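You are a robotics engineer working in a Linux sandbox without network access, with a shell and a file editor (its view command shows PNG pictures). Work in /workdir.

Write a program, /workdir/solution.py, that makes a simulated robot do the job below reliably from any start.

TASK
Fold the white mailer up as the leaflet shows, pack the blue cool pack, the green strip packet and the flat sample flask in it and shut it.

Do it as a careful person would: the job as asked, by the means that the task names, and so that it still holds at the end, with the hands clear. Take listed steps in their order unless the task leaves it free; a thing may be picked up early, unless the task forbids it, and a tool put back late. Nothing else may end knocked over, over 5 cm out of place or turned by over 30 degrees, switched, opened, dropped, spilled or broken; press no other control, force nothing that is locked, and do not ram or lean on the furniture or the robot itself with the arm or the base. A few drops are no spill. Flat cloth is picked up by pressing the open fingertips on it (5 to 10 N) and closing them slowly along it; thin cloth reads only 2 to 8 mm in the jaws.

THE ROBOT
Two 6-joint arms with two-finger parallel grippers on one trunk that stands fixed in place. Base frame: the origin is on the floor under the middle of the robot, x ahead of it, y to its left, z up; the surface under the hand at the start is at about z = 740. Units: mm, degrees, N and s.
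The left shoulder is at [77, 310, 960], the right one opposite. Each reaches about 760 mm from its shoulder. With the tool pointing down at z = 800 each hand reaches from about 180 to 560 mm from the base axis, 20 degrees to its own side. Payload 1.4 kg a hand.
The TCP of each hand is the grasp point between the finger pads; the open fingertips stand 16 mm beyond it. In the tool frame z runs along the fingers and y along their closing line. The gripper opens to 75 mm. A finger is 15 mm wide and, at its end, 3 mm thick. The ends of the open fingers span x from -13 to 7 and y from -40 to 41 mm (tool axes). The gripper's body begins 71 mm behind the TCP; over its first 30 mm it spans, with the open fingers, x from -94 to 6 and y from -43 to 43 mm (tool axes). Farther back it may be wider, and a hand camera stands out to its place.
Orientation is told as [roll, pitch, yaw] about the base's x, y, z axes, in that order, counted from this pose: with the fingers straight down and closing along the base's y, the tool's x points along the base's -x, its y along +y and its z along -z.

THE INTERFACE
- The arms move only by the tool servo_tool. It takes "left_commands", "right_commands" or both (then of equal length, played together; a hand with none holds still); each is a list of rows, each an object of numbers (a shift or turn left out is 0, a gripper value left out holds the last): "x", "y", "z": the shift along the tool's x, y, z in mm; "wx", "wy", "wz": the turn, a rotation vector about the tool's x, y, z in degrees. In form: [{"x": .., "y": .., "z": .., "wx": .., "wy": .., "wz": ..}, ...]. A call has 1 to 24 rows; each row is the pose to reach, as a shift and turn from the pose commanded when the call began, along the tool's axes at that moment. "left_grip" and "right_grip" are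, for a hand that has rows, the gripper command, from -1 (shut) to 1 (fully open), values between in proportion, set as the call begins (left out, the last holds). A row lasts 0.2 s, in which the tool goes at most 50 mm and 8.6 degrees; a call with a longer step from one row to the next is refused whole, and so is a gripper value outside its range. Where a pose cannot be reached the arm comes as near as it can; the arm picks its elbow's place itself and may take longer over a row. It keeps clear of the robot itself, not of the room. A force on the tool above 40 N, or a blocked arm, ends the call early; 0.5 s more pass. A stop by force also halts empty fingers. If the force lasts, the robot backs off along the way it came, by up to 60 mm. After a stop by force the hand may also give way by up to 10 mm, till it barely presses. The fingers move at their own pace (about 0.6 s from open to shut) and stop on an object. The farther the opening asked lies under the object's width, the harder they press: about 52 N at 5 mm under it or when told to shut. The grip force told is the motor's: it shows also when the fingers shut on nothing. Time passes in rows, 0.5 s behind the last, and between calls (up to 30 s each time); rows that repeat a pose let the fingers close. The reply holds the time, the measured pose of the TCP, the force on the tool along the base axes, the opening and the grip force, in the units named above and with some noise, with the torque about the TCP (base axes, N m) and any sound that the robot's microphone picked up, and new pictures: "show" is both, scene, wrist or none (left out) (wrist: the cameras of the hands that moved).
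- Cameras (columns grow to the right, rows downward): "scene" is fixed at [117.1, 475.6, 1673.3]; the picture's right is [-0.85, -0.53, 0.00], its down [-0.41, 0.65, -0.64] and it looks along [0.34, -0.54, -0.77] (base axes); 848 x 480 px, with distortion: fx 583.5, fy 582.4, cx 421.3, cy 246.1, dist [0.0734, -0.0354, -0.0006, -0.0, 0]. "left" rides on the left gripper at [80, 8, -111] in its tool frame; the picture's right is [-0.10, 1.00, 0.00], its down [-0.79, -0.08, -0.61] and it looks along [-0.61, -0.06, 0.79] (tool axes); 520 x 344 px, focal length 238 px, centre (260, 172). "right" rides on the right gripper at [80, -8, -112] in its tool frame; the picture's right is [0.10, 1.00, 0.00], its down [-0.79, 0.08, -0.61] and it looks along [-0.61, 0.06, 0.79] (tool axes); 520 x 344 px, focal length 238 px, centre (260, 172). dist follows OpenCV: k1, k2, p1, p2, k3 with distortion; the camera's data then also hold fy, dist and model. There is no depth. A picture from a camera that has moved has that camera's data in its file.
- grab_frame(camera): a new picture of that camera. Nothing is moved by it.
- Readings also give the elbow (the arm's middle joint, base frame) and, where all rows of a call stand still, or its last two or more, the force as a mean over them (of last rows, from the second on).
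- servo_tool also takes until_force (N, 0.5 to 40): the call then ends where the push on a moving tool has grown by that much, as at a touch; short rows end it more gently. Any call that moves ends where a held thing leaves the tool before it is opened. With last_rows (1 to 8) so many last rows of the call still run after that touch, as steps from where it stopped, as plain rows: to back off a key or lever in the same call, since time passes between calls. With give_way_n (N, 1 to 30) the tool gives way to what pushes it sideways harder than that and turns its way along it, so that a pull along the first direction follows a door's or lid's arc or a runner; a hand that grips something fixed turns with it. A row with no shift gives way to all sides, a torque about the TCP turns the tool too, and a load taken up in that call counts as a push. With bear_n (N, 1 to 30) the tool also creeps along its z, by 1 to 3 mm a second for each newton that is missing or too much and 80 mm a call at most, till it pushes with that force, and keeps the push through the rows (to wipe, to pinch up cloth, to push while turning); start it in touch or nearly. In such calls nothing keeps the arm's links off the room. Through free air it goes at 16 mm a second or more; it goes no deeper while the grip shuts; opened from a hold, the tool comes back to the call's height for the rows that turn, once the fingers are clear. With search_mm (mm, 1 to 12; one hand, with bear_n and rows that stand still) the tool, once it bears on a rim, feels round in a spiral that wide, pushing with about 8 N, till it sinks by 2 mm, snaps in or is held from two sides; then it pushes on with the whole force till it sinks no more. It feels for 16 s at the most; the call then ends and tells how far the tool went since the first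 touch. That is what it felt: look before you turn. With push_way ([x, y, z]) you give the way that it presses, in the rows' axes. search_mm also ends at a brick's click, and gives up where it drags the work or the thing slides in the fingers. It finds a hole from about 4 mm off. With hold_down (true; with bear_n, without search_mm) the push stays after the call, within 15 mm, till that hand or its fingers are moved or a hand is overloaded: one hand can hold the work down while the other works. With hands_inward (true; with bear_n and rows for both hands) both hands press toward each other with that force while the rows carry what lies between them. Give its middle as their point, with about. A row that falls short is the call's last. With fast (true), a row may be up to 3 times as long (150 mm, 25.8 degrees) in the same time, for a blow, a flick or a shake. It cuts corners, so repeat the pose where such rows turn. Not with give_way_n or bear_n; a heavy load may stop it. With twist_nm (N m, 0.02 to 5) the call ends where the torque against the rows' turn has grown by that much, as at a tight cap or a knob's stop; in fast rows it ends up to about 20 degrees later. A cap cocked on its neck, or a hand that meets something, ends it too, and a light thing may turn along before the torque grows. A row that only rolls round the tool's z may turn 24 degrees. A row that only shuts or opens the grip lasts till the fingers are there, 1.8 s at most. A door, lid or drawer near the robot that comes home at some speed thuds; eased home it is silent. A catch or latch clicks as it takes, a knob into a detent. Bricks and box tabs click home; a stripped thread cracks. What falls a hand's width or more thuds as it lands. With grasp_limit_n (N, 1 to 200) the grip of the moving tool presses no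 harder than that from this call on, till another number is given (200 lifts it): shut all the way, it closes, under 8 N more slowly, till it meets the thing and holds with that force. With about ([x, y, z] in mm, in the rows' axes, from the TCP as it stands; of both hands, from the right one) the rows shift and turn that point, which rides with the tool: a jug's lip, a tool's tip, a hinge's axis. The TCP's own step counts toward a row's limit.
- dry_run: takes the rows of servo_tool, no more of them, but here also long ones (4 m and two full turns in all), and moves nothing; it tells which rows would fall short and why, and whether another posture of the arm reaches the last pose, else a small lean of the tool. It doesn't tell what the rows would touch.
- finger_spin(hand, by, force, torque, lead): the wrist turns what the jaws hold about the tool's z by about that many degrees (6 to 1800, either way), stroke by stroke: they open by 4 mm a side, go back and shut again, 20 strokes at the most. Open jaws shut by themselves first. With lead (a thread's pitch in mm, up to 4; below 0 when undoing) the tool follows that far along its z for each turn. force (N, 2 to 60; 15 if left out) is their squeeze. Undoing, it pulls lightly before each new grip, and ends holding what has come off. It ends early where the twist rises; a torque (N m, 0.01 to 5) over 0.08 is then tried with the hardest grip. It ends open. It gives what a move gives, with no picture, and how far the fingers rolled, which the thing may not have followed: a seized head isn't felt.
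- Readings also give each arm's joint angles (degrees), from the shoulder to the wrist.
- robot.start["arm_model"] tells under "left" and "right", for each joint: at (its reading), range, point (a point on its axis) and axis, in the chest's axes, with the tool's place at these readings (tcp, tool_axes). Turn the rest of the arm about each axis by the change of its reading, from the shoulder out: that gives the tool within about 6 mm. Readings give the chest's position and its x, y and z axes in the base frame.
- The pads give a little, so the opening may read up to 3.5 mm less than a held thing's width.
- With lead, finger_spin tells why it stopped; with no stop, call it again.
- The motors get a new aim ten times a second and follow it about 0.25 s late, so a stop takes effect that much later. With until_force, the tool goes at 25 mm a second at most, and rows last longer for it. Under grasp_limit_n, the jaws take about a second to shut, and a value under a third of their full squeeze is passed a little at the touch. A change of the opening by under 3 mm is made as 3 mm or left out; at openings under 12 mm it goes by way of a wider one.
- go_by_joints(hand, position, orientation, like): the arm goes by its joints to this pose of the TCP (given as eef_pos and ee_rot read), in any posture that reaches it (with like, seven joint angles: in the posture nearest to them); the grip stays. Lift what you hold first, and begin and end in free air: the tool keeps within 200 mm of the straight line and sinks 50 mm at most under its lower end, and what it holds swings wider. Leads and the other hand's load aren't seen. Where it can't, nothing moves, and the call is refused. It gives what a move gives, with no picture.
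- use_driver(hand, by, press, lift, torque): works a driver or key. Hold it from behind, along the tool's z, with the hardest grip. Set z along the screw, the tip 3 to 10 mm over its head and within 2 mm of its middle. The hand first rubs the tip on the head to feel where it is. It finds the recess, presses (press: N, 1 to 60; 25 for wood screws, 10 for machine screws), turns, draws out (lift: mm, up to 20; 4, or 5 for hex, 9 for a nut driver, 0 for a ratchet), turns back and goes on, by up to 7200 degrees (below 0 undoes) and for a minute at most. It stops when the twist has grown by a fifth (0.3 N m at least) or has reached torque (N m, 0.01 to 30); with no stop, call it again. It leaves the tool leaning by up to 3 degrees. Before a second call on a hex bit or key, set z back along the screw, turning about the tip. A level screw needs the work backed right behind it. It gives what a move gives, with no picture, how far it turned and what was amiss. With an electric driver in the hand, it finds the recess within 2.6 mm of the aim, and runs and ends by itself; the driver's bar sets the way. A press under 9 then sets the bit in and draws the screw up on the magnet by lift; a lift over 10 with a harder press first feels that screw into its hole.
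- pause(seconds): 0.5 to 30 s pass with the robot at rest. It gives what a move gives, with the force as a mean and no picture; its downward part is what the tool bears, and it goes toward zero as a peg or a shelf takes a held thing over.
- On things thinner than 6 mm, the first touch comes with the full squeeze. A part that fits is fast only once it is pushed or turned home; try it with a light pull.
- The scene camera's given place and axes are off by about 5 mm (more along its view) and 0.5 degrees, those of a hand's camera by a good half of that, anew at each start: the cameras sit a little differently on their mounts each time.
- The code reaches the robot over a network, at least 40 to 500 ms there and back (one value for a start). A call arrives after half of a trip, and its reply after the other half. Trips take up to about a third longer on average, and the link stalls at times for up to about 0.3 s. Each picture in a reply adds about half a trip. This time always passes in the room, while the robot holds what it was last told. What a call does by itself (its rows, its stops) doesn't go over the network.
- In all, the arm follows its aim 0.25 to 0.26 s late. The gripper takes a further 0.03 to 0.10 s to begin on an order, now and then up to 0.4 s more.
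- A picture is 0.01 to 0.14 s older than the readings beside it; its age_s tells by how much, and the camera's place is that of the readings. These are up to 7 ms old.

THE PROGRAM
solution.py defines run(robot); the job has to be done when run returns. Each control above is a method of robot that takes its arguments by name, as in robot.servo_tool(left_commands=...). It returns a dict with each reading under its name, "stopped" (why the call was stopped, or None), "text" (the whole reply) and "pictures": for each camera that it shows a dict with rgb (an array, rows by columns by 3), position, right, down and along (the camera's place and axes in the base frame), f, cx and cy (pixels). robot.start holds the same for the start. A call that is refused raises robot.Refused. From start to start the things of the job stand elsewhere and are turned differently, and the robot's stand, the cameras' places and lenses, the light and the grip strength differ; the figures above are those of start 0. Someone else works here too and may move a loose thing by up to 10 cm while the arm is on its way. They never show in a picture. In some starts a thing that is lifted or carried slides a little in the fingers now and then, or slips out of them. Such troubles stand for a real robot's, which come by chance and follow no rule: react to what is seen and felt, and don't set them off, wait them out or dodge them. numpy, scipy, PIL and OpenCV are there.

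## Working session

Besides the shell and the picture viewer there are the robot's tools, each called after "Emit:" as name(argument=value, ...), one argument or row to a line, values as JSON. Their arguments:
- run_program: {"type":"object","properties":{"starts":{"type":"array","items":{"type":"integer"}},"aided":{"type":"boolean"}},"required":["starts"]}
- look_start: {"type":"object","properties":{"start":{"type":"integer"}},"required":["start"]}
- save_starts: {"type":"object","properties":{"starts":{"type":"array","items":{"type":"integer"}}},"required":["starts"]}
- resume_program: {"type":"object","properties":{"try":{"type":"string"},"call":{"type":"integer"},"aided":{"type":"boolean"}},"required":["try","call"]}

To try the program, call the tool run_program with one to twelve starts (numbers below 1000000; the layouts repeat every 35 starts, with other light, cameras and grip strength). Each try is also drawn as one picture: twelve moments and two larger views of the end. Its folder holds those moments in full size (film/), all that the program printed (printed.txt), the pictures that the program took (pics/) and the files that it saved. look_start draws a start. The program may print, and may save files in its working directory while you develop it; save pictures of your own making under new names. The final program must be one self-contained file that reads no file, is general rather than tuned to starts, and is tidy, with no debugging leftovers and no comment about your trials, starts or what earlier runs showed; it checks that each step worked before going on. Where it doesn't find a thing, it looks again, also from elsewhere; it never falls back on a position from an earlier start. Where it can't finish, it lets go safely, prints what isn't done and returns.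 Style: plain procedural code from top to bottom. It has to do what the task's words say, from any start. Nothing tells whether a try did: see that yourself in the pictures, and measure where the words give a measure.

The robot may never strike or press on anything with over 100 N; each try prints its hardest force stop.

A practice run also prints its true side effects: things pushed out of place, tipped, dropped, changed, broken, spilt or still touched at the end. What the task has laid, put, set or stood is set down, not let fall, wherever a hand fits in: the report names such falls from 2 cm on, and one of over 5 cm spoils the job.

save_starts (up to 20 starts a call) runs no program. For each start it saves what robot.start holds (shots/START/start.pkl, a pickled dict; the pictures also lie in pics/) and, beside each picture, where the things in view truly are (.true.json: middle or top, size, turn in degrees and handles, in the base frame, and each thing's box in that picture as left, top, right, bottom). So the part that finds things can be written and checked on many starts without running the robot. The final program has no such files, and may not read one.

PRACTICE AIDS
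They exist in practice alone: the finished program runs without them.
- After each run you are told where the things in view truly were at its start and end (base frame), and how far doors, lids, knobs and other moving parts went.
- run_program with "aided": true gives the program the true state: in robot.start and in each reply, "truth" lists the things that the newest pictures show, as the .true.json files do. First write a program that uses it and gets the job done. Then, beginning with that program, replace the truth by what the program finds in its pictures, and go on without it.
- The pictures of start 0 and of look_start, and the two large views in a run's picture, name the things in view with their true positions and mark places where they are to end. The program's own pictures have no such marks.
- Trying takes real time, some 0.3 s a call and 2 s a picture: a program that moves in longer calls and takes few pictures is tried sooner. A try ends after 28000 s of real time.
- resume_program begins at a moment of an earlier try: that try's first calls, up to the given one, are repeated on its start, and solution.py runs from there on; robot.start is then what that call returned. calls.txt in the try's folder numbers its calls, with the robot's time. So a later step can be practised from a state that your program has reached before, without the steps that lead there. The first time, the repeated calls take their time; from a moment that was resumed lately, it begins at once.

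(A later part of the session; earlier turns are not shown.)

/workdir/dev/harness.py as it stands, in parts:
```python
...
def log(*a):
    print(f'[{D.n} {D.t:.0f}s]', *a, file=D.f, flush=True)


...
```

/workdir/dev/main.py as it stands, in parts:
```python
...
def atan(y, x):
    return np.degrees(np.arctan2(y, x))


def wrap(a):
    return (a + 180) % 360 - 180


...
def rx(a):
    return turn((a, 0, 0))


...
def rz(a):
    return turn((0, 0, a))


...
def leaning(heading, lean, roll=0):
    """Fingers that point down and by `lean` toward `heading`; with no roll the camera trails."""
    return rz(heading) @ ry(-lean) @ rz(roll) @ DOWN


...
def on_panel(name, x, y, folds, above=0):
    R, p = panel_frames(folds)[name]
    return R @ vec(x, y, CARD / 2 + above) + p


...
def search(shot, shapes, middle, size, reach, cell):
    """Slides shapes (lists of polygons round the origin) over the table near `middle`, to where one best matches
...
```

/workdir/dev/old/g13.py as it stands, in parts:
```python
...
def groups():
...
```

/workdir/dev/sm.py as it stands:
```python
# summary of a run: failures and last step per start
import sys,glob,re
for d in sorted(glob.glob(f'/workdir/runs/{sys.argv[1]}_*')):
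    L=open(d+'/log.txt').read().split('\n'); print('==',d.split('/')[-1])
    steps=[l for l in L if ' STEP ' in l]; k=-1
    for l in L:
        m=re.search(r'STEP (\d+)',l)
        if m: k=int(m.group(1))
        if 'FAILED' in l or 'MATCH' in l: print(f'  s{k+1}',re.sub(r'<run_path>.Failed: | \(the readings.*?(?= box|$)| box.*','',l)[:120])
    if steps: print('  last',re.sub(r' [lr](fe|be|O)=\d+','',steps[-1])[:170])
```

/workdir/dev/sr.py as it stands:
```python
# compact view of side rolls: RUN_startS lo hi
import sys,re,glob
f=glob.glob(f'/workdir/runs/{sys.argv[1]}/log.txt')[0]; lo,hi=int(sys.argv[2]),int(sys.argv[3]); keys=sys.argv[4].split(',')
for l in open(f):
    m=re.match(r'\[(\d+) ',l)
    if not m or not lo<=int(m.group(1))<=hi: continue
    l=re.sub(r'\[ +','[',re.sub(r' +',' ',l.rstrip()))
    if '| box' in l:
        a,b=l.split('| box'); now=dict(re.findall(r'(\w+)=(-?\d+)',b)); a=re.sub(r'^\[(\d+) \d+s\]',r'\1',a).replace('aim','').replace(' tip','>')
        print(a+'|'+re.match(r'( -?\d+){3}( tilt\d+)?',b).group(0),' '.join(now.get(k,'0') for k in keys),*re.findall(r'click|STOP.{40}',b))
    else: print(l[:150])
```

```bash
cd /workdir/dev; python sm.py 067; for s in 49 61 38 55; do grep -n "STEP 2[123]" ../runs/067_start$s/log.txt | cut -c1-60; done
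```

```text
== 067_start35
  s6 [112 165s] FAILED stopped in row 9 (left hand): the force on the tool passed its limit at 40 N
  s15 [328 486s] FAILED the side wall's tabs did not click home
  s15 [368 538s] FAILED the side wall's tabs did not click home
  s15 [407 590s] FAILED the side wall's tabs did not click home
  last [415 598s] STEP 15 roll the right side wall GAVE UP real 1807s box 399 4 -87 F=91 B=89 lT=85 lI=95 rT=33
== 067_start38
  last [420 593s] STEP 23 press the lid shut ok real 1823s box 393 15 -91 F=89 B=91 Lid=91 Tk=88 lT=93 lI=87 lW=95 rT=85 rI=94 rW=94
== 067_start39
  s17 [319 414s] FAILED stopped in row 8 (left hand): the held thing left the tool; the commanded pose is now the measured one
  s19 [358 472s] FAILED stopped in row 14 (right hand): the held thing left the tool; the commanded pose is now the measured o
  s19 [396 508s] FAILED the flask could not be picked up
  s19 [433 544s] FAILED the flask could not be picked up
  last [441 554s] STEP 19 pack the flask GAVE UP real 1511s box 385 0 -66 F=89 B=90 lT=81 lI=98 rT=85 rI=94
== 067_start41
  last [436 701s] STEP 23 press the lid shut ok real 2059s box 394 5 -93 F=89 B=91 Lid=91 Tk=88 lT=86 lI=94 lW=95 rT=85 rI=95 rW=94
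== 067_start49
  s2 [42 44s] FAILED stopped in row 5 (left hand): the held thing left the tool; the commanded pose is now the measured one
  s23 [422 600s] FAILED the lid does not stay shut
  s23 [436 626s] FAILED the lid does not stay shut
  s23 [445 640s] FAILED stopped in row 9 (right hand): the force on the tool passed its limit at 40 N
  last [453 648s] STEP 23 press the lid shut GAVE UP real 1970s box 387 4 -88 F=89 B=91 Lid=70 Tk=103 lT=84 lI=96 lW=95 rT=84 rI=96 rW=94
== 067_start50
  s6 [120 194s] FAILED stopped in row 9 (left hand): the force on the tool passed its limit at 40 N
  last [455 752s] STEP 23 press the lid shut ok real 2239s box 402 -1 -92 F=89 B=91 Lid=91 Tk=88 lT=85 lI=94 lW=96 rT=85 rI=94 rW=94
== 067_start55
  last [437 724s] STEP 23 press the lid shut ok real 2191s box 392 4 -93 F=89 B=91 Lid=91 Tk=88 lT=85 lI=94 lW=95 rT=85 rI=94 rW=95
== 067_start57
  last [440 622s] STEP 23 press the lid shut ok real 1925s box 391 10 -92 F=89 B=91 Lid=91 Tk=88 lT=83 lI=96 lW=95 rT=85 rI=94 rW=94
== 067_start58
  last [427 736s] STEP 23 press the lid shut ok real 2199s box 390 2 -89 F=89 B=91 Lid=91 Tk=88 lT=84 lI=96 lW=95 rT=85 rI=94 rW=95
== 067_start59
  s14 [254 381s] FAILED stopped in row 5 (left hand): the force on the tool passed its limit at 40 N
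  s14 [273 403s] MATCH 1 [394.7   1.2 -85.5  86.8  87.8   2.1] 0.68
  s14 [273 403s] MATCH 16 [394.8   0.9 -85.5  87.1  87.8   2. ] 0.68
  s14 [274 411s] FAILED the mailer was not seen
  s14 [292 431s] MATCH 16 [398.5   1.5 -87.7  85.9  88.5   3. ] 0.71
  last [473 739s] STEP 23 press the lid shut ok real 2325s box 387 9 -92 F=89 B=91 Lid=92 Tk=88 lT=83 lI=96 lW=96 rT=85 rI=94 rW=95
== 067_start61
  s5 [65 93s] FAILED row 6 is out of reach
  s23 [452 742s] FAILED the lid does not stay shut
  s23 [466 772s] FAILED the lid does not stay shut
  s23 [480 801s] FAILED the lid does not stay shut
  last [488 812s] STEP 23 press the lid shut GAVE UP real 2369s box 396 3 -90 F=89 B=91 Lid=71 Tk=103 lT=84 lI=95 lW=96 rT=85 rI=94 rW=95
== 067_start65
  s19 [348 468s] FAILED stopped in row 13 (right hand): the held thing left the tool; the commanded pose is now the measured o
  last [450 631s] STEP 23 press the lid shut ok real 1884s box 382 6 -86 F=89 B=91 Lid=91 Tk=88 lT=88 lI=92 lW=95 rT=85 rI=94 rW=95
378:[380 511s] STEP 21 fold the left wing ok real 1582s box 
411:[415 581s] STEP 22 tuck the flap in ok real 1816s box 38
447:[453 648s] STEP 23 press the lid shut GAVE UP real 1970s
408:[410 643s] STEP 21 fold the left wing ok real 1908s box 
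441:[445 721s] STEP 22 tuck the flap in ok real 2179s box 39
481:[488 812s] STEP 23 press the lid shut GAVE UP real 2369s
375:[377 504s] STEP 21 fold the left wing ok real 1548s box 
408:[412 574s] STEP 22 tuck the flap in ok real 1776s box 39
415:[420 593s] STEP 23 press the lid shut ok real 1823s box 
392:[394 625s] STEP 21 fold the left wing ok real 1880s box 
425:[429 702s] STEP 22 tuck the flap in ok real 2140s box 39
432:[437 724s] STEP 23 press the lid shut ok real 2191s box 
```

```bash
cd /workdir/dev && python sr.py 067_start49 393 430 B,Lid,Tk; echo; python sr.py 067_start61 426 453 B,Lid,Tk; echo; python sr.py 067_start38 393 420 B,Lid,Tk
```

```text
393 R [45 33 188]>[45 35 189] f[0 -1 0] w2 | 388 9 -89 90 0 49
394 R [45 33 188]>[45 34 189] f[0 0 0] w55 | 388 9 -89 90 0 49
395 R [142 -29 235]>[142 -30 234] f[0 0 0] w55 | 388 9 -89 90 0 49
396 L [-139 -28 230]>[-139 -28 230] f[0 0 0] w75 R [142 -29 235]>[141 -29 234] f[0 0 0] w75 | 388 9 -89 90 0 49
[398 534s] FIT L 0.89 150 dbox [0 4 0] err [12 -5 -1] dtcp [0 0 0] lid=3/-0.4 flap=48/49.3
[398 534s] FIT R 0.89 157 dbox [1 -1 0] err [12 -5 -1] dtcp [0 0 0] lid=3/-0.4 flap=48/49.3
399 L [-127 -22 158]>[-129 -22 158] f[1 0 -1] w0 R [18 60 201]>[18 57 209] f[0 0 -2] w58 | 388 9 -89 90 0 49
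400 R [18 41 187]>[18 42 187] f[0 0 0] w58 | 388 9 -89 90 4 64
401 R [18 30 175]>[17 31 176] f[0 0 -1] w58 | 388 9 -89 90 7 75
402 R [18 22 162]>[17 26 163] f[0 0 -2] w58 | 388 9 -89 91 9 90
403 R [18 11 151]>[18 16 150] f[0 1 -4] w49 | 388 9 -89 91 13 100
404 R [18 12 147]>[19 16 141] f[0 1 -4] w45 | 388 9 -89 91 12 112
405 R [18 9 140]>[19 18 133] f[1 0 -3] w42 | 386 9 -90 91 10 127
406 R [19 -23 73]>[19 -22 70] f[1 -1 -4] w41 | 385 7 -90 91 70 132
407 L [-47 -25 86]>[-50 -29 84] f[1 0 -5] w0 | 385 7 -90 91 78 137
408 L [-47 -26 84]>[-50 -30 80] f[0 0 -5] w0 R [42 -51 99]>[43 -50 98] f[0 -1 0] w49 | 385 7 -90 91 81 141
409 L [-47 -27 70]>[-52 -34 64] f[1 0 -11] w0 R [145 -30 235]>[144 -31 232] f[0 0 1] w49 | 383 9 -89 91 92 155
411 L [-136 -27 230]>[-139 -28 227] f[0 0 1] w0 | 383 8 -89 91 62 106
412 L [-136 -27 230]>[-139 -27 229] f[0 0 0] w75 R [145 -30 235]>[144 -30 232] f[0 0 1] w75 | 383 8 -89 91 62 106
[414 581s] FIT L 0.87 110 dbox [-8 0 -1] err [10 -4 -2] dtcp [0 0 0] lid=65/61.9 flap=-3/105.7
[414 581s] FIT R 0.87 103 dbox [3 0 1] err [12 -4 -1] dtcp [0 0 0] lid=66/61.9 flap=-26/105.7
[415 581s] STEP 22 tuck the flap in ok real 1816s box 383 8 -89 F=89 B=91 Lid=62 Tk=106 lfe=90 lbe=90 lO=90 lT=84 lI=96 lW=95 rfe=90 rbe=90 rO=90 rT=8
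416 L [-315 -106 190]>[-317 -108 192] f[0 0 -1] w75 | 383 8 -89 91 62 106
417 R [5 -38 66]>[6 -40 62] f[0 0 -9] w0 | 384 9 -90 91 92 94
419 R [146 -28 235]>[147 -29 233] f[0 0 0] w0 | 383 9 -90 91 70 103
420 L [-135 -28 230]>[-137 -34 228] f[0 1 0] w75 R [146 -28 235]>[148 -32 234] f[0 0 0] w75 | 383 9 -90 91 70 103
[422 600s] FIT L 0.86 131 dbox [-3 0 0] err [9 -5 -1] dtcp [0 0 0] lid=75/70.5 flap=95/103.4
[422 600s] FIT R 0.86 194 dbox [2 1 0] err [11 -5 0] dtcp [0 0 0] lid=75/70.5 flap=99/103.4
[422 600s] FAILED <run_path>.Failed: the lid does not stay shut box 383 9 -90 F=89 B=91 Lid=70 Tk=103 lfe=90 lbe=90 lO=90 lT=84 lI=96 lW=95 rfe=90 rbe
424 L [-135 -27 230]>[-136 -32 228] f[0 1 0] w75 | 383 9 -90 91 70 103
425 L [-135 -27 230]>[-136 -32 228] f[0 1 0] w75 | 383 9 -90 91 70 103
426 L [-135 -29 230]>[-134 -33 228] f[0 1 0] w75 | 383 9 -90 91 70 103
427 R [146 -27 235]>[148 -30 233] f[0 0 0] w75 | 383 9 -90 91 70 103
428 R [146 -27 235]>[148 -30 233] f[0 0 0] w75 | 383 9 -90 91 70 103
429 R [146 -28 235]>[149 -32 233] f[0 0 0] w75 | 383 9 -90 91 70 103
430 L [-315 -105 190]>[-317 -104 192] f[0 0 -1] w75 | 383 9 -90 91 70 103

426 L [-141 -29 233]>[-139 -30 229] f[0 0 1] w75 R [134 -24 228]>[134 -26 225] f[0 0 1] w75 | 402 3 -90 89 0 50
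[428 670s] FIT L 0.91 157 dbox [3 3 0] err [1 0 0] dtcp [0 0 0] lid=2/-1.0 flap=50/50.5
[428 670s] FIT R 0.91 155 dbox [-1 0 0] err [0 -1 0] dtcp [0 0 0] lid=2/-1.0 flap=50/50.5
429 L [-127 -22 158]>[-128 -21 157] f[0 0 0] w0 R [18 61 201]>[16 56 198] f[0 1 1] w58 | 402 3 -90 89 0 54
430 R [18 43 188]>[16 43 186] f[0 0 0] w58 | 402 3 -90 90 4 65
431 R [18 32 175]>[16 32 176] f[0 0 -1] w58 | 402 3 -90 90 7 75
432 R [18 24 162]>[16 26 162] f[0 0 -2] w58 | 402 3 -90 91 10 92
433 R [18 13 152]>[16 14 148] f[1 1 -3] w49 | 402 3 -90 91 14 103
434 R [18 10 146]>[17 14 140] f[1 1 -4] w45 | 402 3 -90 91 13 114
435 R [18 6 139]>[17 16 132] f[1 0 -3] w42 | 400 3 -91 91 11 129
436 R [17 -23 73]>[19 -22 72] f[0 0 -5] w42 g2 | 400 3 -91 91 70 133
437 L [-47 -25 86]>[-48 -27 84] f[0 0 -5] w0 | 400 3 -91 91 77 138
438 L [-47 -26 84]>[-48 -29 80] f[0 0 -5] w0 R [41 -51 99]>[42 -52 97] f[0 0 0] w49 | 400 3 -91 91 80 141
439 L [-47 -27 70]>[-50 -33 63] f[0 0 -11] w0 R [137 -23 228]>[137 -24 227] f[0 0 0] w49 | 397 5 -90 91 92 155
441 L [-138 -30 233]>[-139 -32 228] f[0 0 2] w0 | 397 5 -90 91 62 106
442 L [-138 -30 233]>[-139 -31 229] f[0 0 1] w75 R [137 -23 228]>[138 -24 227] f[0 0 0] w75 | 397 5 -90 91 62 106
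[444 721s] FIT L 0.90 202 dbox [-5 1 0] err [-1 -1 0] dtcp [0 0 0] lid=68/62.5 flap=101/105.6
[444 721s] FIT R 0.90 192 dbox [0 0 0] err [0 -1 0] dtcp [0 0 0] lid=68/62.5 flap=102/105.6
[445 721s] STEP 22 tuck the flap in ok real 2179s box 397 5 -90 F=89 B=91 Lid=62 Tk=106 lfe=90 lbe=90 lO=90 lT=84 lI=95 lW=96 rfe=90 rbe=90 rO=90 rT=8
446 L [-315 -108 190]>[-318 -110 192] f[0 0 -1] w75 | 397 5 -90 91 62 106
447 R [5 -38 66]>[4 -41 64] f[0 0 -10] w0 | 398 5 -90 91 92 94
449 R [138 -23 228]>[138 -24 224] f[0 0 1] w0 | 398 5 -90 91 70 103
450 L [-136 -30 233]>[-138 -31 231] f[0 0 1] w75 R [138 -23 228]>[138 -26 224] f[0 0 1] w75 | 398 5 -90 91 70 103
[452 742s] FIT L 0.90 198 dbox [-1 -1 0] err [-2 -2 0] dtcp [0 0 0] lid=75/70.5 flap=99/103.4
[452 742s] FIT R 0.90 184 dbox [0 1 0] err [-2 -1 0] dtcp [0 0 0] lid=75/70.5 flap=99/103.4
[452 742s] FAILED <run_path>.Failed: the lid does not stay shut box 398 5 -90 F=89 B=91 Lid=70 Tk=103 lfe=90 lbe=90 lO=90 lT=84 lI=95 lW=96 rfe=90 rbe

393 L [-144 -30 237]>[-144 -30 233] f[0 0 1] w75 R [142 -26 230]>[143 -28 229] f[0 0 0] w75 | 403 11 -89 90 0 49
[395 528s] FIT L 0.91 162 dbox [-1 6 0] err [-4 -5 -1] dtcp [0 0 0] lid=3/0.1 flap=48/48.8
[395 528s] FIT R 0.91 153 dbox [0 0 0] err [-3 -5 -1] dtcp [0 0 0] lid=3/0.1 flap=48/48.8
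396 L [-127 -22 158]>[-127 -24 157] f[0 0 0] w0 R [18 59 202]>[17 58 215] f[-1 0 -3] w58 | 403 11 -89 90 0 49
397 R [18 40 187]>[17 41 189] f[0 0 0] w58 | 403 11 -89 90 4 64
398 R [18 29 175]>[18 30 177] f[0 0 -1] w58 | 403 11 -89 91 8 77
399 R [18 21 162]>[18 23 163] f[0 0 -2] w58 | 403 11 -89 91 11 93
400 R [18 10 151]>[18 14 152] f[0 1 -4] w49 | 403 11 -89 91 14 101
401 R [18 11 147]>[20 13 141] f[0 1 -4] w45 | 403 11 -89 91 17 114
402 R [18 6 138]>[20 13 133] f[0 1 -4] w39 g4 | 402 11 -89 91 16 128
403 R [20 -25 75]>[21 -27 73] f[0 1 -5] w41 | 402 11 -89 91 71 127
404 L [-47 -25 86]>[-48 -30 86] f[0 1 -6] w0 | 402 11 -89 91 77 130
405 L [-47 -26 84]>[-52 -35 71] f[0 0 -3] w0 R [44 -52 102]>[43 -53 101] f[0 0 0] w49 | 395 13 -91 91 87 93
406 L [-47 -27 70]>[-56 -39 62] f[2 1 -12] w0 R [148 -25 230]>[148 -26 227] f[0 0 1] w49 | 393 16 -91 91 91 88
408 L [-138 -31 237]>[-140 -32 233] f[0 0 1] w0 | 393 15 -91 91 91 88
409 L [-138 -31 237]>[-140 -32 237] f[0 0 0] w75 R [148 -25 230]>[149 -25 227] f[0 0 1] w75 | 393 15 -91 91 91 88
[411 574s] FIT L 0.92 225 dbox [-11 4 -2] err [-4 -5 -1] dtcp [0 0 0] lid=87/91.4 flap=91/88.2
[411 574s] FIT R 0.92 148 dbox [1 0 0] err [-3 -4 -1] dtcp [0 0 0] lid=87/91.4 flap=91/88.2
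[412 574s] STEP 22 tuck the flap in ok real 1776s box 393 15 -91 F=89 B=91 Lid=91 Tk=88 lfe=90 lbe=90 lO=90 lT=93 lI=87 lW=95 rfe=90 rbe=90 rO=90 rT=8
413 L [-305 -111 190]>[-305 -113 190] f[0 0 0] w75 | 393 15 -91 91 91 88
414 R [5 -38 66]>[8 -41 65] f[0 0 -10] w0 | 393 15 -91 91 91 88
416 R [153 -20 230]>[153 -16 226] f[0 -1 2] w0 | 393 15 -91 91 91 88
417 L [-132 -35 237]>[-133 -37 235] f[0 0 1] w75 R [153 -20 230]>[153 -18 226] f[0 -1 2] w75 | 393 15 -91 91 91 88
[419 593s] FIT L 0.92 190 dbox [-2 0 1] err [-5 -5 -1] dtcp [0 0 0] lid=87/91.4 flap=92/88.2
[419 593s] FIT R 0.92 219 dbox [1 0 0] err [-4 -5 0] dtcp [0 0 0] lid=86/91.4 flap=91/88.2
[420 593s] STEP 23 press the lid shut ok real 1823s box 393 15 -91 F=89 B=91 Lid=91 Tk=88 lfe=90 lbe=90 lO=90 lT=93 lI=87 lW=95 rfe=90 rbe=90 rO=90 rT
```

```bash
cd /workdir/dev && cat > tk.py <<'EOF'
# tuck summary: per start the truth (lid/flap) and the jaw estimate at each squeeze step; where the things lie in the box
import sys,glob,re,numpy as np
sys.path.insert(0,'.'); import main as M
for d in sorted(glob.glob(f'/workdir/runs/{sys.argv[1]}_*')):
    L=open(d+'/log.txt').read().split('\n'); out=[]; k=-1; items={}; on=False
    for l in L:
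        m=re.search(r'STEP (\d+)',l)
        if m: k=int(m.group(1))
        b=re.search(r'box (-?\d+) (-?\d+) (-?\d+)',l)
        if 16<=k<=18:
            for n,v in re.findall(r'(\w+)@\[([^\]]*)\]',l):
                v=np.array(v.split(),float); bx=np.array(b.groups(),float)
                items[n]=np.r_[(M.rz(-bx[2])@(v[:3]-(bx[0],bx[1],740))),M.wrap(2*(v[3]-bx[2]))/2,v[4]].round().astype(int)
        if k==21 and '| box' in l:
            now=dict(re.findall(r'(\w+)=(-?\d+)',l)); r=re.search(r'R aim\[([^\]]*)\] tip\[([^\]]*)\] f\[[^\]]*\] w(\d+)',l)
            if r and r.group(3)=='58': on=True
            if on and r:
                tip=np.array(r.group(2).split(),float); w=int(r.group(3)); e=''
                if w<50 and tip[2]>100 and tip[0]<30:
                    R=M.rx(-11)@M.leaning(180,32); tips=[tip+s*w/2*R[:,1]-(0,0,3) for s in (1,-1)]; front,rear=sorted(tips,key=lambda t:t[1])
                    lid=M.atan(56.5-rear[1],rear[2]-64); c=M.on_panel('lid',0,221.5,{'back':90,'lid':lid}); e=f"({lid:.0f}/{M.atan(c[1]-front[1],front[2]-c[2])%360-lid+2:.0f})"
                if w<58: out.append(f"w{w}:{now.get('Lid',0)}/{now.get('Tk',0)}{e}")
    print(d[-7:],*out[:8]); print('       ',*[f'{n}{v}' for n,v in items.items()])
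EOF
python tk.py 067 | sed 's/  */ /g'
```

```text
start35
 
start38 w49:14/101(13/96) w45:17/114(17/109) w39:16/128(21/122) w41:71/127 w49:87/93 w49:91/88
 pack[-1 0 11 -4 0] packet[-2 -2 28 -2 0] flask[-7 6 47 0 0]
start39
 pack[ 2 5 11 0 0] packet[-6 -1 28 0 0] flask[182 -19 21 6 90]
start41 w49:12/96(11/97) w45:12/110(15/111) w41:12/123(17/122) w41:72/129 w49:87/92 w49:91/88
 pack[ 0 1 11 -2 0] packet[-9 -1 28 -1 0] flask[-9 6 47 2 0]
start49 w49:13/100(12/100) w45:12/112(15/112) w42:10/127(16/124) w41:70/132 w49:81/141 w49:92/155
 pack[ 0 4 11 -2 0] packet[-8 3 28 -1 0] flask[ 4 1 47 0 0]
start50 w49:13/96(11/96) w45:10/111(14/110) w40:11/122(15/122) w40:71/128 w48:79/135 w48:92/135
 pack[-1 6 12 2 0] packet[ 3 1 28 0 0] flask[-12 2 47 1 0]
start55 w49:14/97(13/95) w45:12/113(16/112) w41:12/124(18/121) w41:70/126 w49:87/92 w49:91/88
 pack[-2 4 11 0 0] packet[-8 -1 28 -1 0] flask[ 8 2 47 0 0]
start57 w49:12/98(12/98) w45:12/113(15/113) w41:13/125(18/122) w41:71/128 w49:87/93 w49:91/88
 pack[-5 4 11 -1 0] packet[-9 2 28 -1 0] flask[11 3 47 -3 0]
start58 w49:14/99(12/99) w45:12/113(16/112) w40:9/130(16/126) w41:54/138 w48:84/95 w48:91/88
 pack[ 1 5 12 0 0] packet[-5 0 28 0 0] flask[-7 1 47 0 0]
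start59 w49:17/99(16/98) w45:16/111(19/109) w41:17/124(22/122) w41:71/126 w49:89/91 w49:91/88
 pack[-4 5 11 0 0] packet[-10 2 28 0 0] flask[-10 6 47 0 0]
start61 w49:14/103(14/101) w45:13/114(17/111) w42:11/129(18/123) w42:70/133 w49:80/141 w49:92/155
 pack[-2 4 11 -1 0] packet[-5 0 28 -1 0] flask[-10 4 47 1 0]
start65 w49:12/101(11/99) w45:14/112(13/110) w41:13/122(17/120) w41:71/125 w49:81/98 w49:91/88
 pack[-1 5 11 0 0] packet[-8 -3 28 -1 0] flask[14 6 47 -1 0]
```

```bash
cd /workdir/dev && grep "STEP 1[0-5]" ../runs/067_start35/log.txt | sed 's/real [0-9]*s//' | cut -c1-200; python sr.py 067_start35 288 350 F,B,Lid,rfe,rbe,rO,rT,rI
```

```text
[202 319s] STEP 10 fold the right back ear ok  box 383 2 -81 F=84 B=78 Lid=2 lfe=-7 rfe=-5 rbe=42
[221 343s] STEP 11 fold the left front ear ok  box 402 5 -89 F=87 B=77 lfe=91 rfe=-5 rbe=25
[239 365s] STEP 12 fold the right front ear ok  box 403 0 -90 F=86 B=77 lfe=91 rfe=90 rbe=25
[262 396s] STEP 13 fold the left back ear ok  box 394 6 -100 F=86 B=82 lfe=91 lbe=100 rfe=90 rbe=25
[294 438s] STEP 14 roll the left side wall ok  box 390 1 -88 F=88 B=89 Lid=-3 lfe=90 lbe=90 lO=90 lT=85 lI=95 rfe=89 rbe=25
[415 598s] STEP 15 roll the right side wall GAVE UP  box 399 4 -87 F=91 B=89 lfe=90 lbe=90 lO=90 lT=85 lI=95 rfe=87 rbe=25 rT=33
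288 L [-98 0 7]>[-93 -2 4] f[-1 0 -11] w11 g18 | 390 0 -88 86 90 4 90 25 0 0 0 click click
289 L [-96 0 16]>[-100 -2 11] f[0 -1 2] w30 R [49 57 147]>[50 52 154] f[-1 0 -10] w2 | 390 0 -88 tilt2 88 90 -2 90 25 0 0 0
290 L [-96 -65 105]>[-98 -65 105] f[0 0 0] w30 | 390 1 -88 tilt2 88 90 -2 90 25 0 0 0
291 L [-94 -8 66]>[-96 -15 63] f[0 1 -18] w30 | 390 1 -88 88 89 -3 90 25 0 0 0
292 L [-130 -50 130]>[-131 -51 128] f[0 0 1] w30 | 390 1 -88 88 89 -3 90 25 0 0 0
293 L [-138 -27 229]>[-135 -30 228] f[-1 0 0] w30 | 390 1 -88 88 89 -3 89 25 0 0 0
[294 438s] STEP 14 roll the left side wall ok real 1261s box 390 1 -88 F=88 B=89 Lid=-3 lfe=90 lbe=90 lO=90 lT=85 lI=95 rfe=89 rbe=25
295 R [49 57 147]>[52 52 139] f[0 0 1] w55 | 390 1 -88 88 89 0 89 25 0 0 0
296 R [141 -31 233]>[140 -35 230] f[0 1 1] w55 | 390 1 -88 88 89 0 89 25 0 0 0
297 L [-138 -27 229]>[-135 -28 229] f[-1 0 0] w75 | 390 1 -88 88 89 0 89 25 0 0 0
[298 444s] FIT L 0.93 164 dbox [-7 -2 0] err [-6 -3 -1] dtcp [0 0 0] lid=-2/-1.3
299 L [-50 57 147]>[-48 54 149] f[0 1 0] w60 | 390 1 -88 88 89 0 89 25 0 0 0
300 L [-50 57 147]>[-47 53 147] f[0 0 0] w2 | 388 2 -89 88 89 0 89 25 0 0 0
301 L [-50 54 147]>[-47 49 147] f[0 1 0] w2 | 399 2 -89 88 89 0 89 25 0 0 0
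302 L [-50 54 147]>[-48 49 146] f[0 1 -3] w2 | 399 3 -89 88 89 0 89 25 0 0 0
[303 449s] FIT R 0.93 127 dbox [-9 -2 -1] err [-8 -5 0] dtcp [0 0 0] lid=3/0.5
304 L [-53 61 147]>[-51 58 144] f[-1 -2 -9] w2 | 399 3 -89 88 89 -3 89 25 0 0 0
305 L [-53 61 183]>[-53 58 174] f[-1 0 2] w2 R [250 15 6]>[250 4 5] f[-1 2 0] w0 | 392 -6 -89 tilt5 88 89 -3 89 25 0 0 0
306 R [203 15 6]>[203 7 3] f[0 1 0] w0 | 392 -6 -89 tilt5 88 89 -3 89 25 0 0 0
307 L [-53 61 147]>[-52 57 143] f[0 -2 -9] w2 | 393 4 -89 tilt2 88 89 -2 89 25 3 9 8
308 R [193 11 34]>[196 11 28] f[0 1 2] w0 | 393 4 -90 tilt2 88 89 -2 89 25 3 22 14
309 R [172 6 71]>[173 9 71] f[-1 1 2] w0 | 392 5 -90 tilt2 88 89 0 89 25 3 64 13
310 R [136 1 94]>[129 -1 99] f[0 1 0] w0 | 392 5 -90 tilt2 88 89 0 89 25 0 31 0
311 R [97 -4 100]>[95 -4 101] f[0 1 0] w0 | 392 5 -90 tilt2 88 89 0 89 25 0 31 0
312 R [118 -4 80]>[119 -6 80] f[-1 1 0] w66 | 392 5 -90 tilt2 88 89 -2 89 25 0 31 0
313 R [99 -4 81]>[100 -6 79] f[-1 2 -1] w66 | 392 5 -90 tilt1 88 89 -2 89 25 0 31 0
314 R [87 -4 72]>[88 -4 71] f[-1 2 -1] w66 | 392 5 -90 tilt1 88 89 -2 89 25 0 31 0
315 R [81 -4 63]>[84 -7 57] f[-1 1 0] w66 | 392 5 -90 tilt1 88 89 -2 89 25 0 31 0
316 R [80 -4 49]>[77 0 53] f[0 1 0] w66 | 392 5 -90 tilt1 88 89 -2 89 25 0 31 0
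317 R [84 -4 37]>[84 -4 38] f[0 1 -1] w66 | 392 5 -90 tilt1 88 89 -2 89 25 0 31 0
318 R [84 0 34]>[101 -22 16] f[-1 2 -3] w45 | 392 5 -90 tilt1 88 89 -2 89 25 0 31 0
319 R [90 0 26]>[104 -21 11] f[0 2 -2] w32 | 392 4 -90 tilt1 88 89 -2 89 25 0 31 0
320 R [94 0 18]>[92 -6 16] f[0 1 0] w26 | 392 4 -90 tilt1 88 89 -2 89 25 0 31 0
321 R [96 0 17]>[95 -6 14] f[0 1 0] w13 | 392 4 -90 tilt1 88 89 -3 90 25 0 31 0
322 R [96 0 17]>[95 -12 8] f[1 1 -4] w6 | 391 5 -90 89 89 -4 91 25 0 31 0
323 R [98 0 7]>[95 -13 5] f[1 3 -14] w6 | 391 5 -90 90 89 -4 91 25 0 31 0
324 L [-53 57 147]>[-52 52 145] f[0 -1 -8] w2 R [96 0 16]>[105 -11 10] f[-1 2 -1] w30 | 391 5 -90 90 89 0 90 25 0 31 0
325 R [96 -65 105]>[95 -72 103] f[0 1 0] w30 | 392 5 -90 90 89 0 90 25 0 31 0
326 R [94 -8 66]>[97 -18 55] f[0 1 -15] w30 | 391 5 -90 91 89 0 88 25 0 31 0
327 R [130 -50 130]>[129 -55 128] f[0 1 0] w30 | 391 5 -90 91 89 0 84 25 0 31 0
328 R [139 -30 233]>[139 -32 230] f[0 0 1] w30 | 391 5 -90 91 89 0 84 25 0 31 0
[328 486s] FAILED <run_path>.Failed: the side wall's tabs did not click home box 391 5 -90 F=91 B=89 lfe=90 lbe=90 lO=90 lT=85 lI=95 rfe=84 rbe=25 rT=
330 L [-53 57 147]>[-53 53 143] f[0 0 1] w35 | 391 5 -90 91 89 0 84 25 0 31 0
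331 L [-117 59 211]>[-116 61 207] f[0 0 1] w35 | 391 5 -90 91 89 0 84 25 0 31 0
332 L [-140 -28 229]>[-136 -27 228] f[-1 0 1] w35 | 391 5 -90 91 89 0 84 25 0 31 0
333 R [139 -30 233]>[140 -33 230] f[0 0 1] w40 | 391 5 -90 91 89 0 84 25 0 31 0
334 R [139 -30 233]>[140 -33 230] f[0 0 1] w40 | 391 5 -90 91 89 0 84 25 0 31 0
335 R [139 -30 233]>[140 -33 230] f[0 0 1] w40 | 391 5 -90 91 89 0 84 25 0 31 0
336 L [-140 -28 229]>[-142 -32 228] f[0 1 0] w75 | 391 5 -90 91 89 0 84 25 0 31 0
[337 495s] FIT L 0.90 129 dbox [-4 5 -1] err [-4 -3 0] dtcp [0 0 0] lid=-2/-1.1
338 L [-50 57 147]>[-52 56 149] f[1 0 -1] w60 | 391 5 -90 91 89 0 84 25 0 31 0
339 L [-50 57 147]>[-52 56 147] f[0 0 0] w2 | 392 4 -90 tilt1 91 89 0 84 25 0 31 0
340 L [-50 54 147]>[-51 51 148] f[0 1 -1] w2 | 402 2 -88 91 89 0 84 25 0 31 0
341 L [-50 54 147]>[-52 52 146] f[0 0 -3] w2 | 402 1 -88 91 89 0 84 25 0 31 0
342 R [141 -32 233]>[141 -33 233] f[0 0 0] w75 | 402 1 -88 91 89 0 84 25 0 31 0
[343 502s] FIT R 0.94 124 dbox [-6 -4 0] err [-8 -5 0] dtcp [0 0 0] lid=2/0.5
344 L [-54 61 147]>[-58 59 144] f[1 -2 -10] w2 | 402 1 -88 91 89 -3 84 25 0 31 0
345 L [-54 61 183]>[-59 60 178] f[1 0 1] w2 R [250 15 6]>[246 16 8] f[1 0 0] w0 | 398 -8 -88 tilt5 91 89 -3 84 25 0 31 0
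346 R [203 15 6]>[200 14 4] f[1 0 1] w0 | 398 -8 -88 tilt5 91 89 -3 84 25 0 31 0
347 L [-54 61 147]>[-59 56 144] f[1 -2 -10] w2 | 398 4 -88 91 89 -3 84 25 0 31 0
348 R [193 11 34]>[191 12 34] f[2 -1 2] w0 | 398 4 -88 91 89 -3 84 25 3 37 2
349 R [172 6 71]>[170 8 73] f[1 -1 2] w0 | 398 4 -88 91 89 -4 84 25 3 67 9
350 R [136 1 94]>[129 0 99] f[2 -1 1] w0 | 398 4 -88 91 89 -4 84 25 0 32 0
```

```bash
cd /workdir/dev && python sr.py 067_start35 172 202 F,B,Lid,rbe; echo; python sr.py 067_start41 172 222 F,B,Lid,rbe | grep -A22 "STEP 9" ; for s in 35 38 39 41 49 50 55 57 58 59 61 65; do grep "STEP 13" ../runs/067_start$s/log.txt | sed 's/.*box/box/'; done
```

```text
172 L [-50 54 147]>[-48 51 152] f[0 1 -1] w2 | 436 -5 -69 tilt2 84 79 8 0
173 L [-50 54 147]>[-49 50 148] f[0 1 -3] w2 | 434 -4 -69 84 81 8 0
174 R [124 -74 233]>[127 -76 231] f[0 0 0] w75 | 434 -4 -69 84 81 8 0
[175 272s] FIT R 0.96 167 dbox [-11 -10 0] err [-5 -6 -1] dtcp [0 0 0] front=88/83.6 back=82/81.0 lid=7/8.0
176 L [-55 49 147]>[-55 47 146] f[0 -2 -10] w2 | 434 -4 -69 84 88 6 0
[177 274s] FIT R 0.95 164 dbox [-1 0 0] err [-6 -6 -1] dtcp [0 0 0] front=89/83.6 back=90/88.4 lid=4/5.5
178 L [-55 4 138]>[-55 -4 137] f[1 -1 -11] w2 | 434 -4 -70 84 114 -4 0
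179 L [-55 -44 109]>[-56 -51 107] f[1 2 -11] w2 | 434 -4 -70 84 136 -4 0
180 L [-55 -61 91]>[-56 -65 91] f[1 2 -11] w2 | 434 -4 -70 84 139 4 0
182 L [-50 54 147]>[-48 53 150] f[0 0 -2] w2 | 441 -9 -69 84 92 0 0
183 L [-50 54 147]>[-48 53 150] f[0 0 -2] w2 | 440 -9 -69 84 92 0 0
[184 296s] STEP 9 crease the back wall ok real 696s box 440 -9 -69 F=84 B=92 lfe=-7 rfe=-5
185 L [-50 54 147]>[-45 55 151] f[-1 0 0] w2 | 408 -4 -79 84 91 0 0
186 L [-50 54 147]>[-47 55 150] f[0 0 -3] w2 | 406 -2 -79 84 91 0 0
187 R [135 -51 233]>[138 -50 229] f[0 0 1] w75 | 406 -2 -79 84 91 0 0
[188 300s] FIT R 0.95 180 dbox [8 -6 0] err [-3 -4 -1] dtcp [0 0 0] front=83/83.6 back=94/90.6 lid=-3/0.3
189 L [-57 74 146]>[-56 66 146] f[0 0 -10] w2 | 406 -2 -79 84 84 0 0
190 R [112 85 16]>[112 82 15] f[0 1 0] w0 | 405 -2 -80 84 84 0 0
191 R [127 67 16]>[131 62 7] f[-1 1 1] w0 | 405 -2 -80 84 84 0 0
192 R [127 47 16]>[133 55 18] f[-1 1 1] w0 | 405 -2 -80 84 83 0 7
193 R [116 31 16]>[125 41 18] f[-2 0 0] w0 | 405 -2 -80 84 83 0 26
194 R [97 24 16]>[106 35 16] f[-3 0 0] w0 | 403 -1 -81 84 83 0 54
195 R [80 27 16]>[92 42 17] f[-4 -1 0] w0 | 396 2 -81 84 81 0 41
196 R [69 36 16]>[77 52 20] f[-5 -1 0] w0 | 394 3 -80 84 80 0 44
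197 R [63 46 16]>[68 58 20] f[-5 -1 0] w0 | 393 4 -80 84 80 0 44
198 R [62 52 16]>[64 61 19] f[-5 -1 0] w0 | 393 4 -80 84 80 0 43
199 R [62 52 16]>[64 60 18] f[-5 -3 0] w0 | 393 4 -80 84 80 0 42
201 R [129 -51 233]>[130 -52 230] f[0 0 1] w0 | 383 2 -81 84 78 2 42
[202 319s] STEP 10 fold the right back ear ok real 799s box 383 2 -81 F=84 B=78 Lid=2 lfe=-7 rfe=-5 rbe=42

box 394 6 -100 F=86 B=82 lfe=91 lbe=100 rfe=90 rbe=25
box 397 9 -99 F=87 B=82 lfe=90 lbe=98 rfe=90 rbe=99
box 398 6 -101 F=85 B=82 lfe=89 lbe=98 rfe=89 rbe=100
box 404 8 -100 F=87 B=82 lfe=90 lbe=99 rfe=90 rbe=100
box 395 6 -99 F=85 B=78 Lid=6 lfe=89 lbe=98 rfe=90 rbe=99
box 403 4 -102 F=85 B=82 lfe=90 lbe=99 rfe=90 rbe=101
box 403 5 -100 F=85 B=82 lfe=90 lbe=98 rfe=90 rbe=101
box 396 6 -100 F=85 B=83 lfe=89 lbe=98 rfe=89 rbe=100
box 399 -6 -102 F=85 B=81 Lid=2 lfe=88 lbe=100 rfe=90 rbe=101
box 396 6 -99 F=85 B=82 lfe=87 lbe=98 rfe=90 rbe=100
box 390 -3 -100 F=85 B=81 lfe=90 lbe=98 rfe=90 rbe=101
box 390 2 -102 F=86 B=80 Lid=3 lfe=86 lbe=99 rfe=90 rbe=99
```

```bash
cd /workdir/dev && for s in 41 38 57; do n=$(grep "STEP 9" ../runs/067_start$s/log.txt | sed 's/^\[\([0-9]*\).*/\1/'); python sr.py 067_start$s $((n+4)) $((n+16)) B,Lid,rbe; echo; done; ls ../runs/067_start35/pics | grep scene
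```

```text
[175 292s] FIT R 0.94 155 dbox [4 -5 1] err [-4 -6 -1] dtcp [0 0 0] front=83/83.7 back=94/89.8 lid=-3/0.2
176 L [-55 74 146]>[-58 70 143] f[1 -1 -10] w2 | 403 1 -78 82 0 0
177 R [112 85 16]>[111 85 19] f[0 0 -1] w0 | 403 1 -78 82 0 0
178 R [127 67 16]>[127 60 8] f[0 1 0] w0 | 403 1 -78 82 0 4
179 R [127 47 16]>[132 55 17] f[0 0 1] w0 | 403 1 -78 82 0 10
180 R [116 31 16]>[119 36 17] f[-1 -1 1] w0 | 402 1 -79 82 0 38
181 R [97 24 16]>[97 24 15] f[-1 -1 1] w0 | 402 1 -79 82 0 90
182 R [80 27 16]>[77 23 18] f[-1 1 0] w0 | 402 1 -79 82 0 127
183 R [69 36 16]>[68 34 16] f[-1 1 0] w0 | 403 1 -78 82 0 164
184 R [63 46 16]>[63 40 14] f[-1 3 -1] w0 | 405 0 -77 80 3 170
185 R [62 52 16]>[62 46 14] f[-1 4 -1] w0 | 408 0 -76 78 5 172
186 R [62 52 16]>[62 47 14] f[-1 4 -1] w0 | 408 0 -76 77 6 172

[161 230s] FIT R 0.92 148 dbox [7 -7 0] err [-6 -7 -2] dtcp [0 0 0] front=81/86.5 back=90/90.8 lid=1/0.1
162 L [-58 74 146]>[-58 73 144] f[0 -2 -10] w2 | 408 0 -78 84 0 0
163 R [112 85 16]>[113 85 20] f[0 0 -1] w0 | 408 0 -79 83 0 0
164 R [127 67 16]>[128 66 7] f[0 0 1] w0 | 407 0 -79 83 0 5
165 R [127 47 16]>[130 51 13] f[0 -1 2] w0 | 405 0 -80 83 0 18
166 R [116 31 16]>[117 32 17] f[-1 -1 1] w0 | 405 1 -80 83 0 50
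167 R [97 24 16]>[95 23 18] f[-1 0 1] w0 | 405 1 -80 83 0 89
168 R [80 27 16]>[80 28 19] f[-1 1 0] w0 | 405 0 -80 83 0 114
169 R [69 36 16]>[70 37 18] f[-1 1 -1] w0 | 406 0 -79 83 0 149
170 R [63 46 16]>[63 43 14] f[-1 2 -1] w0 | 407 0 -79 83 0 168
171 R [62 52 16]>[63 47 13] f[-1 3 -1] w0 | 408 0 -78 82 0 170
172 R [62 52 16]>[63 48 14] f[-2 4 -1] w0 | 409 0 -78 82 0 170

[181 265s] FIT R 0.95 128 dbox [24 -2 0] err [4 -4 -1] dtcp [0 0 0] front=80/84.1 back=100/91.6 lid=-7/0.6
182 L [-56 74 146]>[-56 69 146] f[0 -1 -10] w2 | 415 2 -79 79 3 0
183 R [112 85 16]>[113 86 20] f[0 0 -1] w0 | 415 2 -79 79 4 0
184 R [127 67 16]>[125 63 8] f[0 0 1] w0 | 415 2 -79 79 4 0
185 R [127 47 16]>[129 52 17] f[0 -1 1] w0 | 414 3 -79 79 4 12
186 R [116 31 16]>[117 35 18] f[0 -1 1] w0 | 413 3 -80 79 4 36
187 R [97 24 16]>[99 25 15] f[-2 -1 1] w0 | 413 3 -80 79 4 88
188 R [80 27 16]>[73 20 17] f[-1 1 0] w0 | 413 3 -80 79 4 138
189 R [69 36 16]>[67 35 19] f[0 2 -1] w0 | 415 2 -79 77 5 170
190 R [63 46 16]>[64 37 13] f[-1 3 -1] w0 | 417 2 -78 75 7 172
191 R [62 52 16]>[63 45 15] f[-1 5 -2] w0 | 422 2 -77 75 8 172
192 R [62 52 16]>[62 46 13] f[-2 6 -2] w0 | 423 2 -76 75 8 172

000_scene.json
000_scene.png
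107_scene.json
107_scene.png
136_scene.json
136_scene.png
170_scene.json
170_scene.png
183_scene.json
183_scene.png
200_scene.json
200_scene.png
214_scene.json
214_scene.png
233_scene.json
233_scene.png
253_scene.json
253_scene.png
272_scene.json
272_scene.png
296_scene.json
296_scene.png
329_scene.json
329_scene.png
365_scene.json
365_scene.png
406_scene.json
406_scene.png
446_scene.json
446_scene.png
453_scene.json
453_scene.png
```

View /workdir/runs/067_start35/pics/214_scene.png

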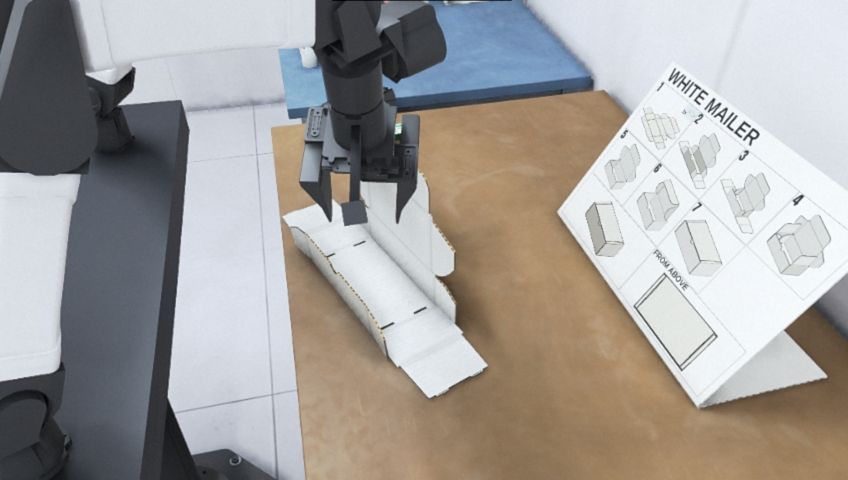

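```bash
cd /workdir/dev && for d in ../runs/06[57]_* ../runs/059_*; do grep -B1 "FAILED.*held thing" $d/log.txt | grep -v FAILED | sed 's/  */ /g; s/\[ /[/g; s/ | box.* \([a-z]*@\)/ \1/; s/STOP stopped in//; s/: the held.*//; s/| box.*=[0-9]*//' | sed "s|^|${d: -11} |" | cut -c1-200; done; echo; python sr.py 067_start35 104 113 F; python sr.py 067_start50 116 121 F;  python sr.py 067_start59 250 256 F,B,Lid,lO,lT,lI
```

```text
065_start42 [356 666s] R aim[0 5 48] tip[174 -43 76] f[-49 38 -48] w29 flask@[452 -227 750 71 0]  row 11 (right hand)
065_start60 [358 487s] R aim[0 5 48] tip[294 -92 37] f[-98 60 -53] w10 flask@[419 -419 750 7 0]  row 6 (right hand)
067_start39 [319 414s] L aim[0 5 11] tip[-232 -13 40] f[124 22 -118] w39 pack@[373 349 748 -22 0]  row 8 (left hand)
067_start39 --
067_start39 [358 472s] R aim[0 5 48] tip[61 -19 92] f[-13 16 -28] w19 flask@[442 -174 761 -60 90]  row 14 (right hand)
067_start49 [42 44s] L aim[-354 -95 5] tip[-363 -83 32] f[0 1 -9] w35 pack@[443 451 748 65 0]  row 5 (left hand)
067_start65 [348 468s] R aim[0 5 48] tip[113 -33 89] f[-27 25 -38] w20 flask@[421 -203 750 125 0]  row 13 (right hand)
059_start49 [56 68s] R aim[451 56 5] tip[452 56 6] f[0 0 0] w25 flask@[446 -358 750 -168 0]  row 11 (right hand)

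104 L [-30 -81 13]>[-30 -86 9] f[0 1 -17] w66 g8 | 421 1 -39 29
105 L [-30 -80 16]>[-30 -85 11] f[0 1 -16] w59 g14 | 423 3 -39 26
106 L [-30 -79 19]>[-30 -84 13] f[0 1 -16] w59 g14 | 423 3 -39 31
107 L [-30 -79 79]>[-29 -81 79] f[0 0 0] w75 | 423 5 -40 10
108 L [-112 88 229]>[-113 88 229] f[0 0 0] w75 R [68 -125 233]>[67 -124 233] f[0 0 0] w75 | 423 5 -40 10
[110 159s] FIT L 0.98 120 dbox [-2 2 0] err [-7 -5 0] dtcp [0 0 0] front=8/9.9
[110 159s] FIT R 0.98 149 dbox [1 1 0] err [-7 -5 0] dtcp [0 0 0] front=10/9.9
111 R [107 -327 190]>[107 -328 192] f[0 0 -1] w75 | 423 5 -40 10
112 L [-30 -85 1]>[-29 -89 2] f[0 1 -18] w75 | 423 5 -40 10 STOP stopped in row 9 (left hand): the force
[112 165s] FAILED <run_path>.Failed: stopped in row 9 (left hand): the force on the tool passed its limit at 40 N (the readings are from after the sto
116 L [-30 -82 13]>[-32 -78 11] f[0 0 -18] w57 | 391 -4 -40 5
117 L [-30 -81 16]>[-32 -74 10] f[0 -1 -17] w40 | 390 -5 -40 5
118 L [-30 -79 19]>[-32 -68 7] f[0 -2 -15] w20 | 389 -7 -40 5
119 L [-30 -79 79]>[-31 -79 83] f[0 0 -1] w75 | 388 -6 -40 5
120 L [-30 -85 1]>[-30 -87 4] f[0 0 -19] w75 | 388 -6 -40 4 STOP stopped in row 9 (left hand): the force
[120 194s] FAILED <run_path>.Failed: stopped in row 9 (left hand): the force on the tool passed its limit at 40 N (the readings are from after the sto
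250 L [-94 0 18]>[-85 1 20] f[-1 0 -1] w28 g8 | 389 7 -88 85 91 3 90 92 70
251 L [-96 0 17]>[-92 3 21] f[0 0 -1] w11 g7 | 390 6 -88 85 91 3 90 70 110 STOP stopped in row 3 (left hand): the held 
252 L [-96 0 17]>[-92 3 21] f[0 0 -1] w11 g7 R [54 42 147]>[55 37 146] f[0 -2 -8] w2 | 390 6 -88 85 91 3 90 70 110
253 L [-96 0 17]>[-93 3 20] f[0 0 -6] w12 g8 | 390 6 -88 85 91 3 90 70 110
254 L [-98 0 7]>[-91 4 8] f[-1 -1 -11] w10 g14 | 391 6 -88 85 91 3 90 79 102 STOP stopped in row 5 (left hand): the force
[254 381s] FAILED <run_path>.Failed: stopped in row 5 (left hand): the force on the tool passed its limit at 40 N (the readings are from after the sto
256 L [-91 4 8]>[-101 4 10] f[1 0 -1] w35 | 391 5 -88 85 91 3 90 78 102
```

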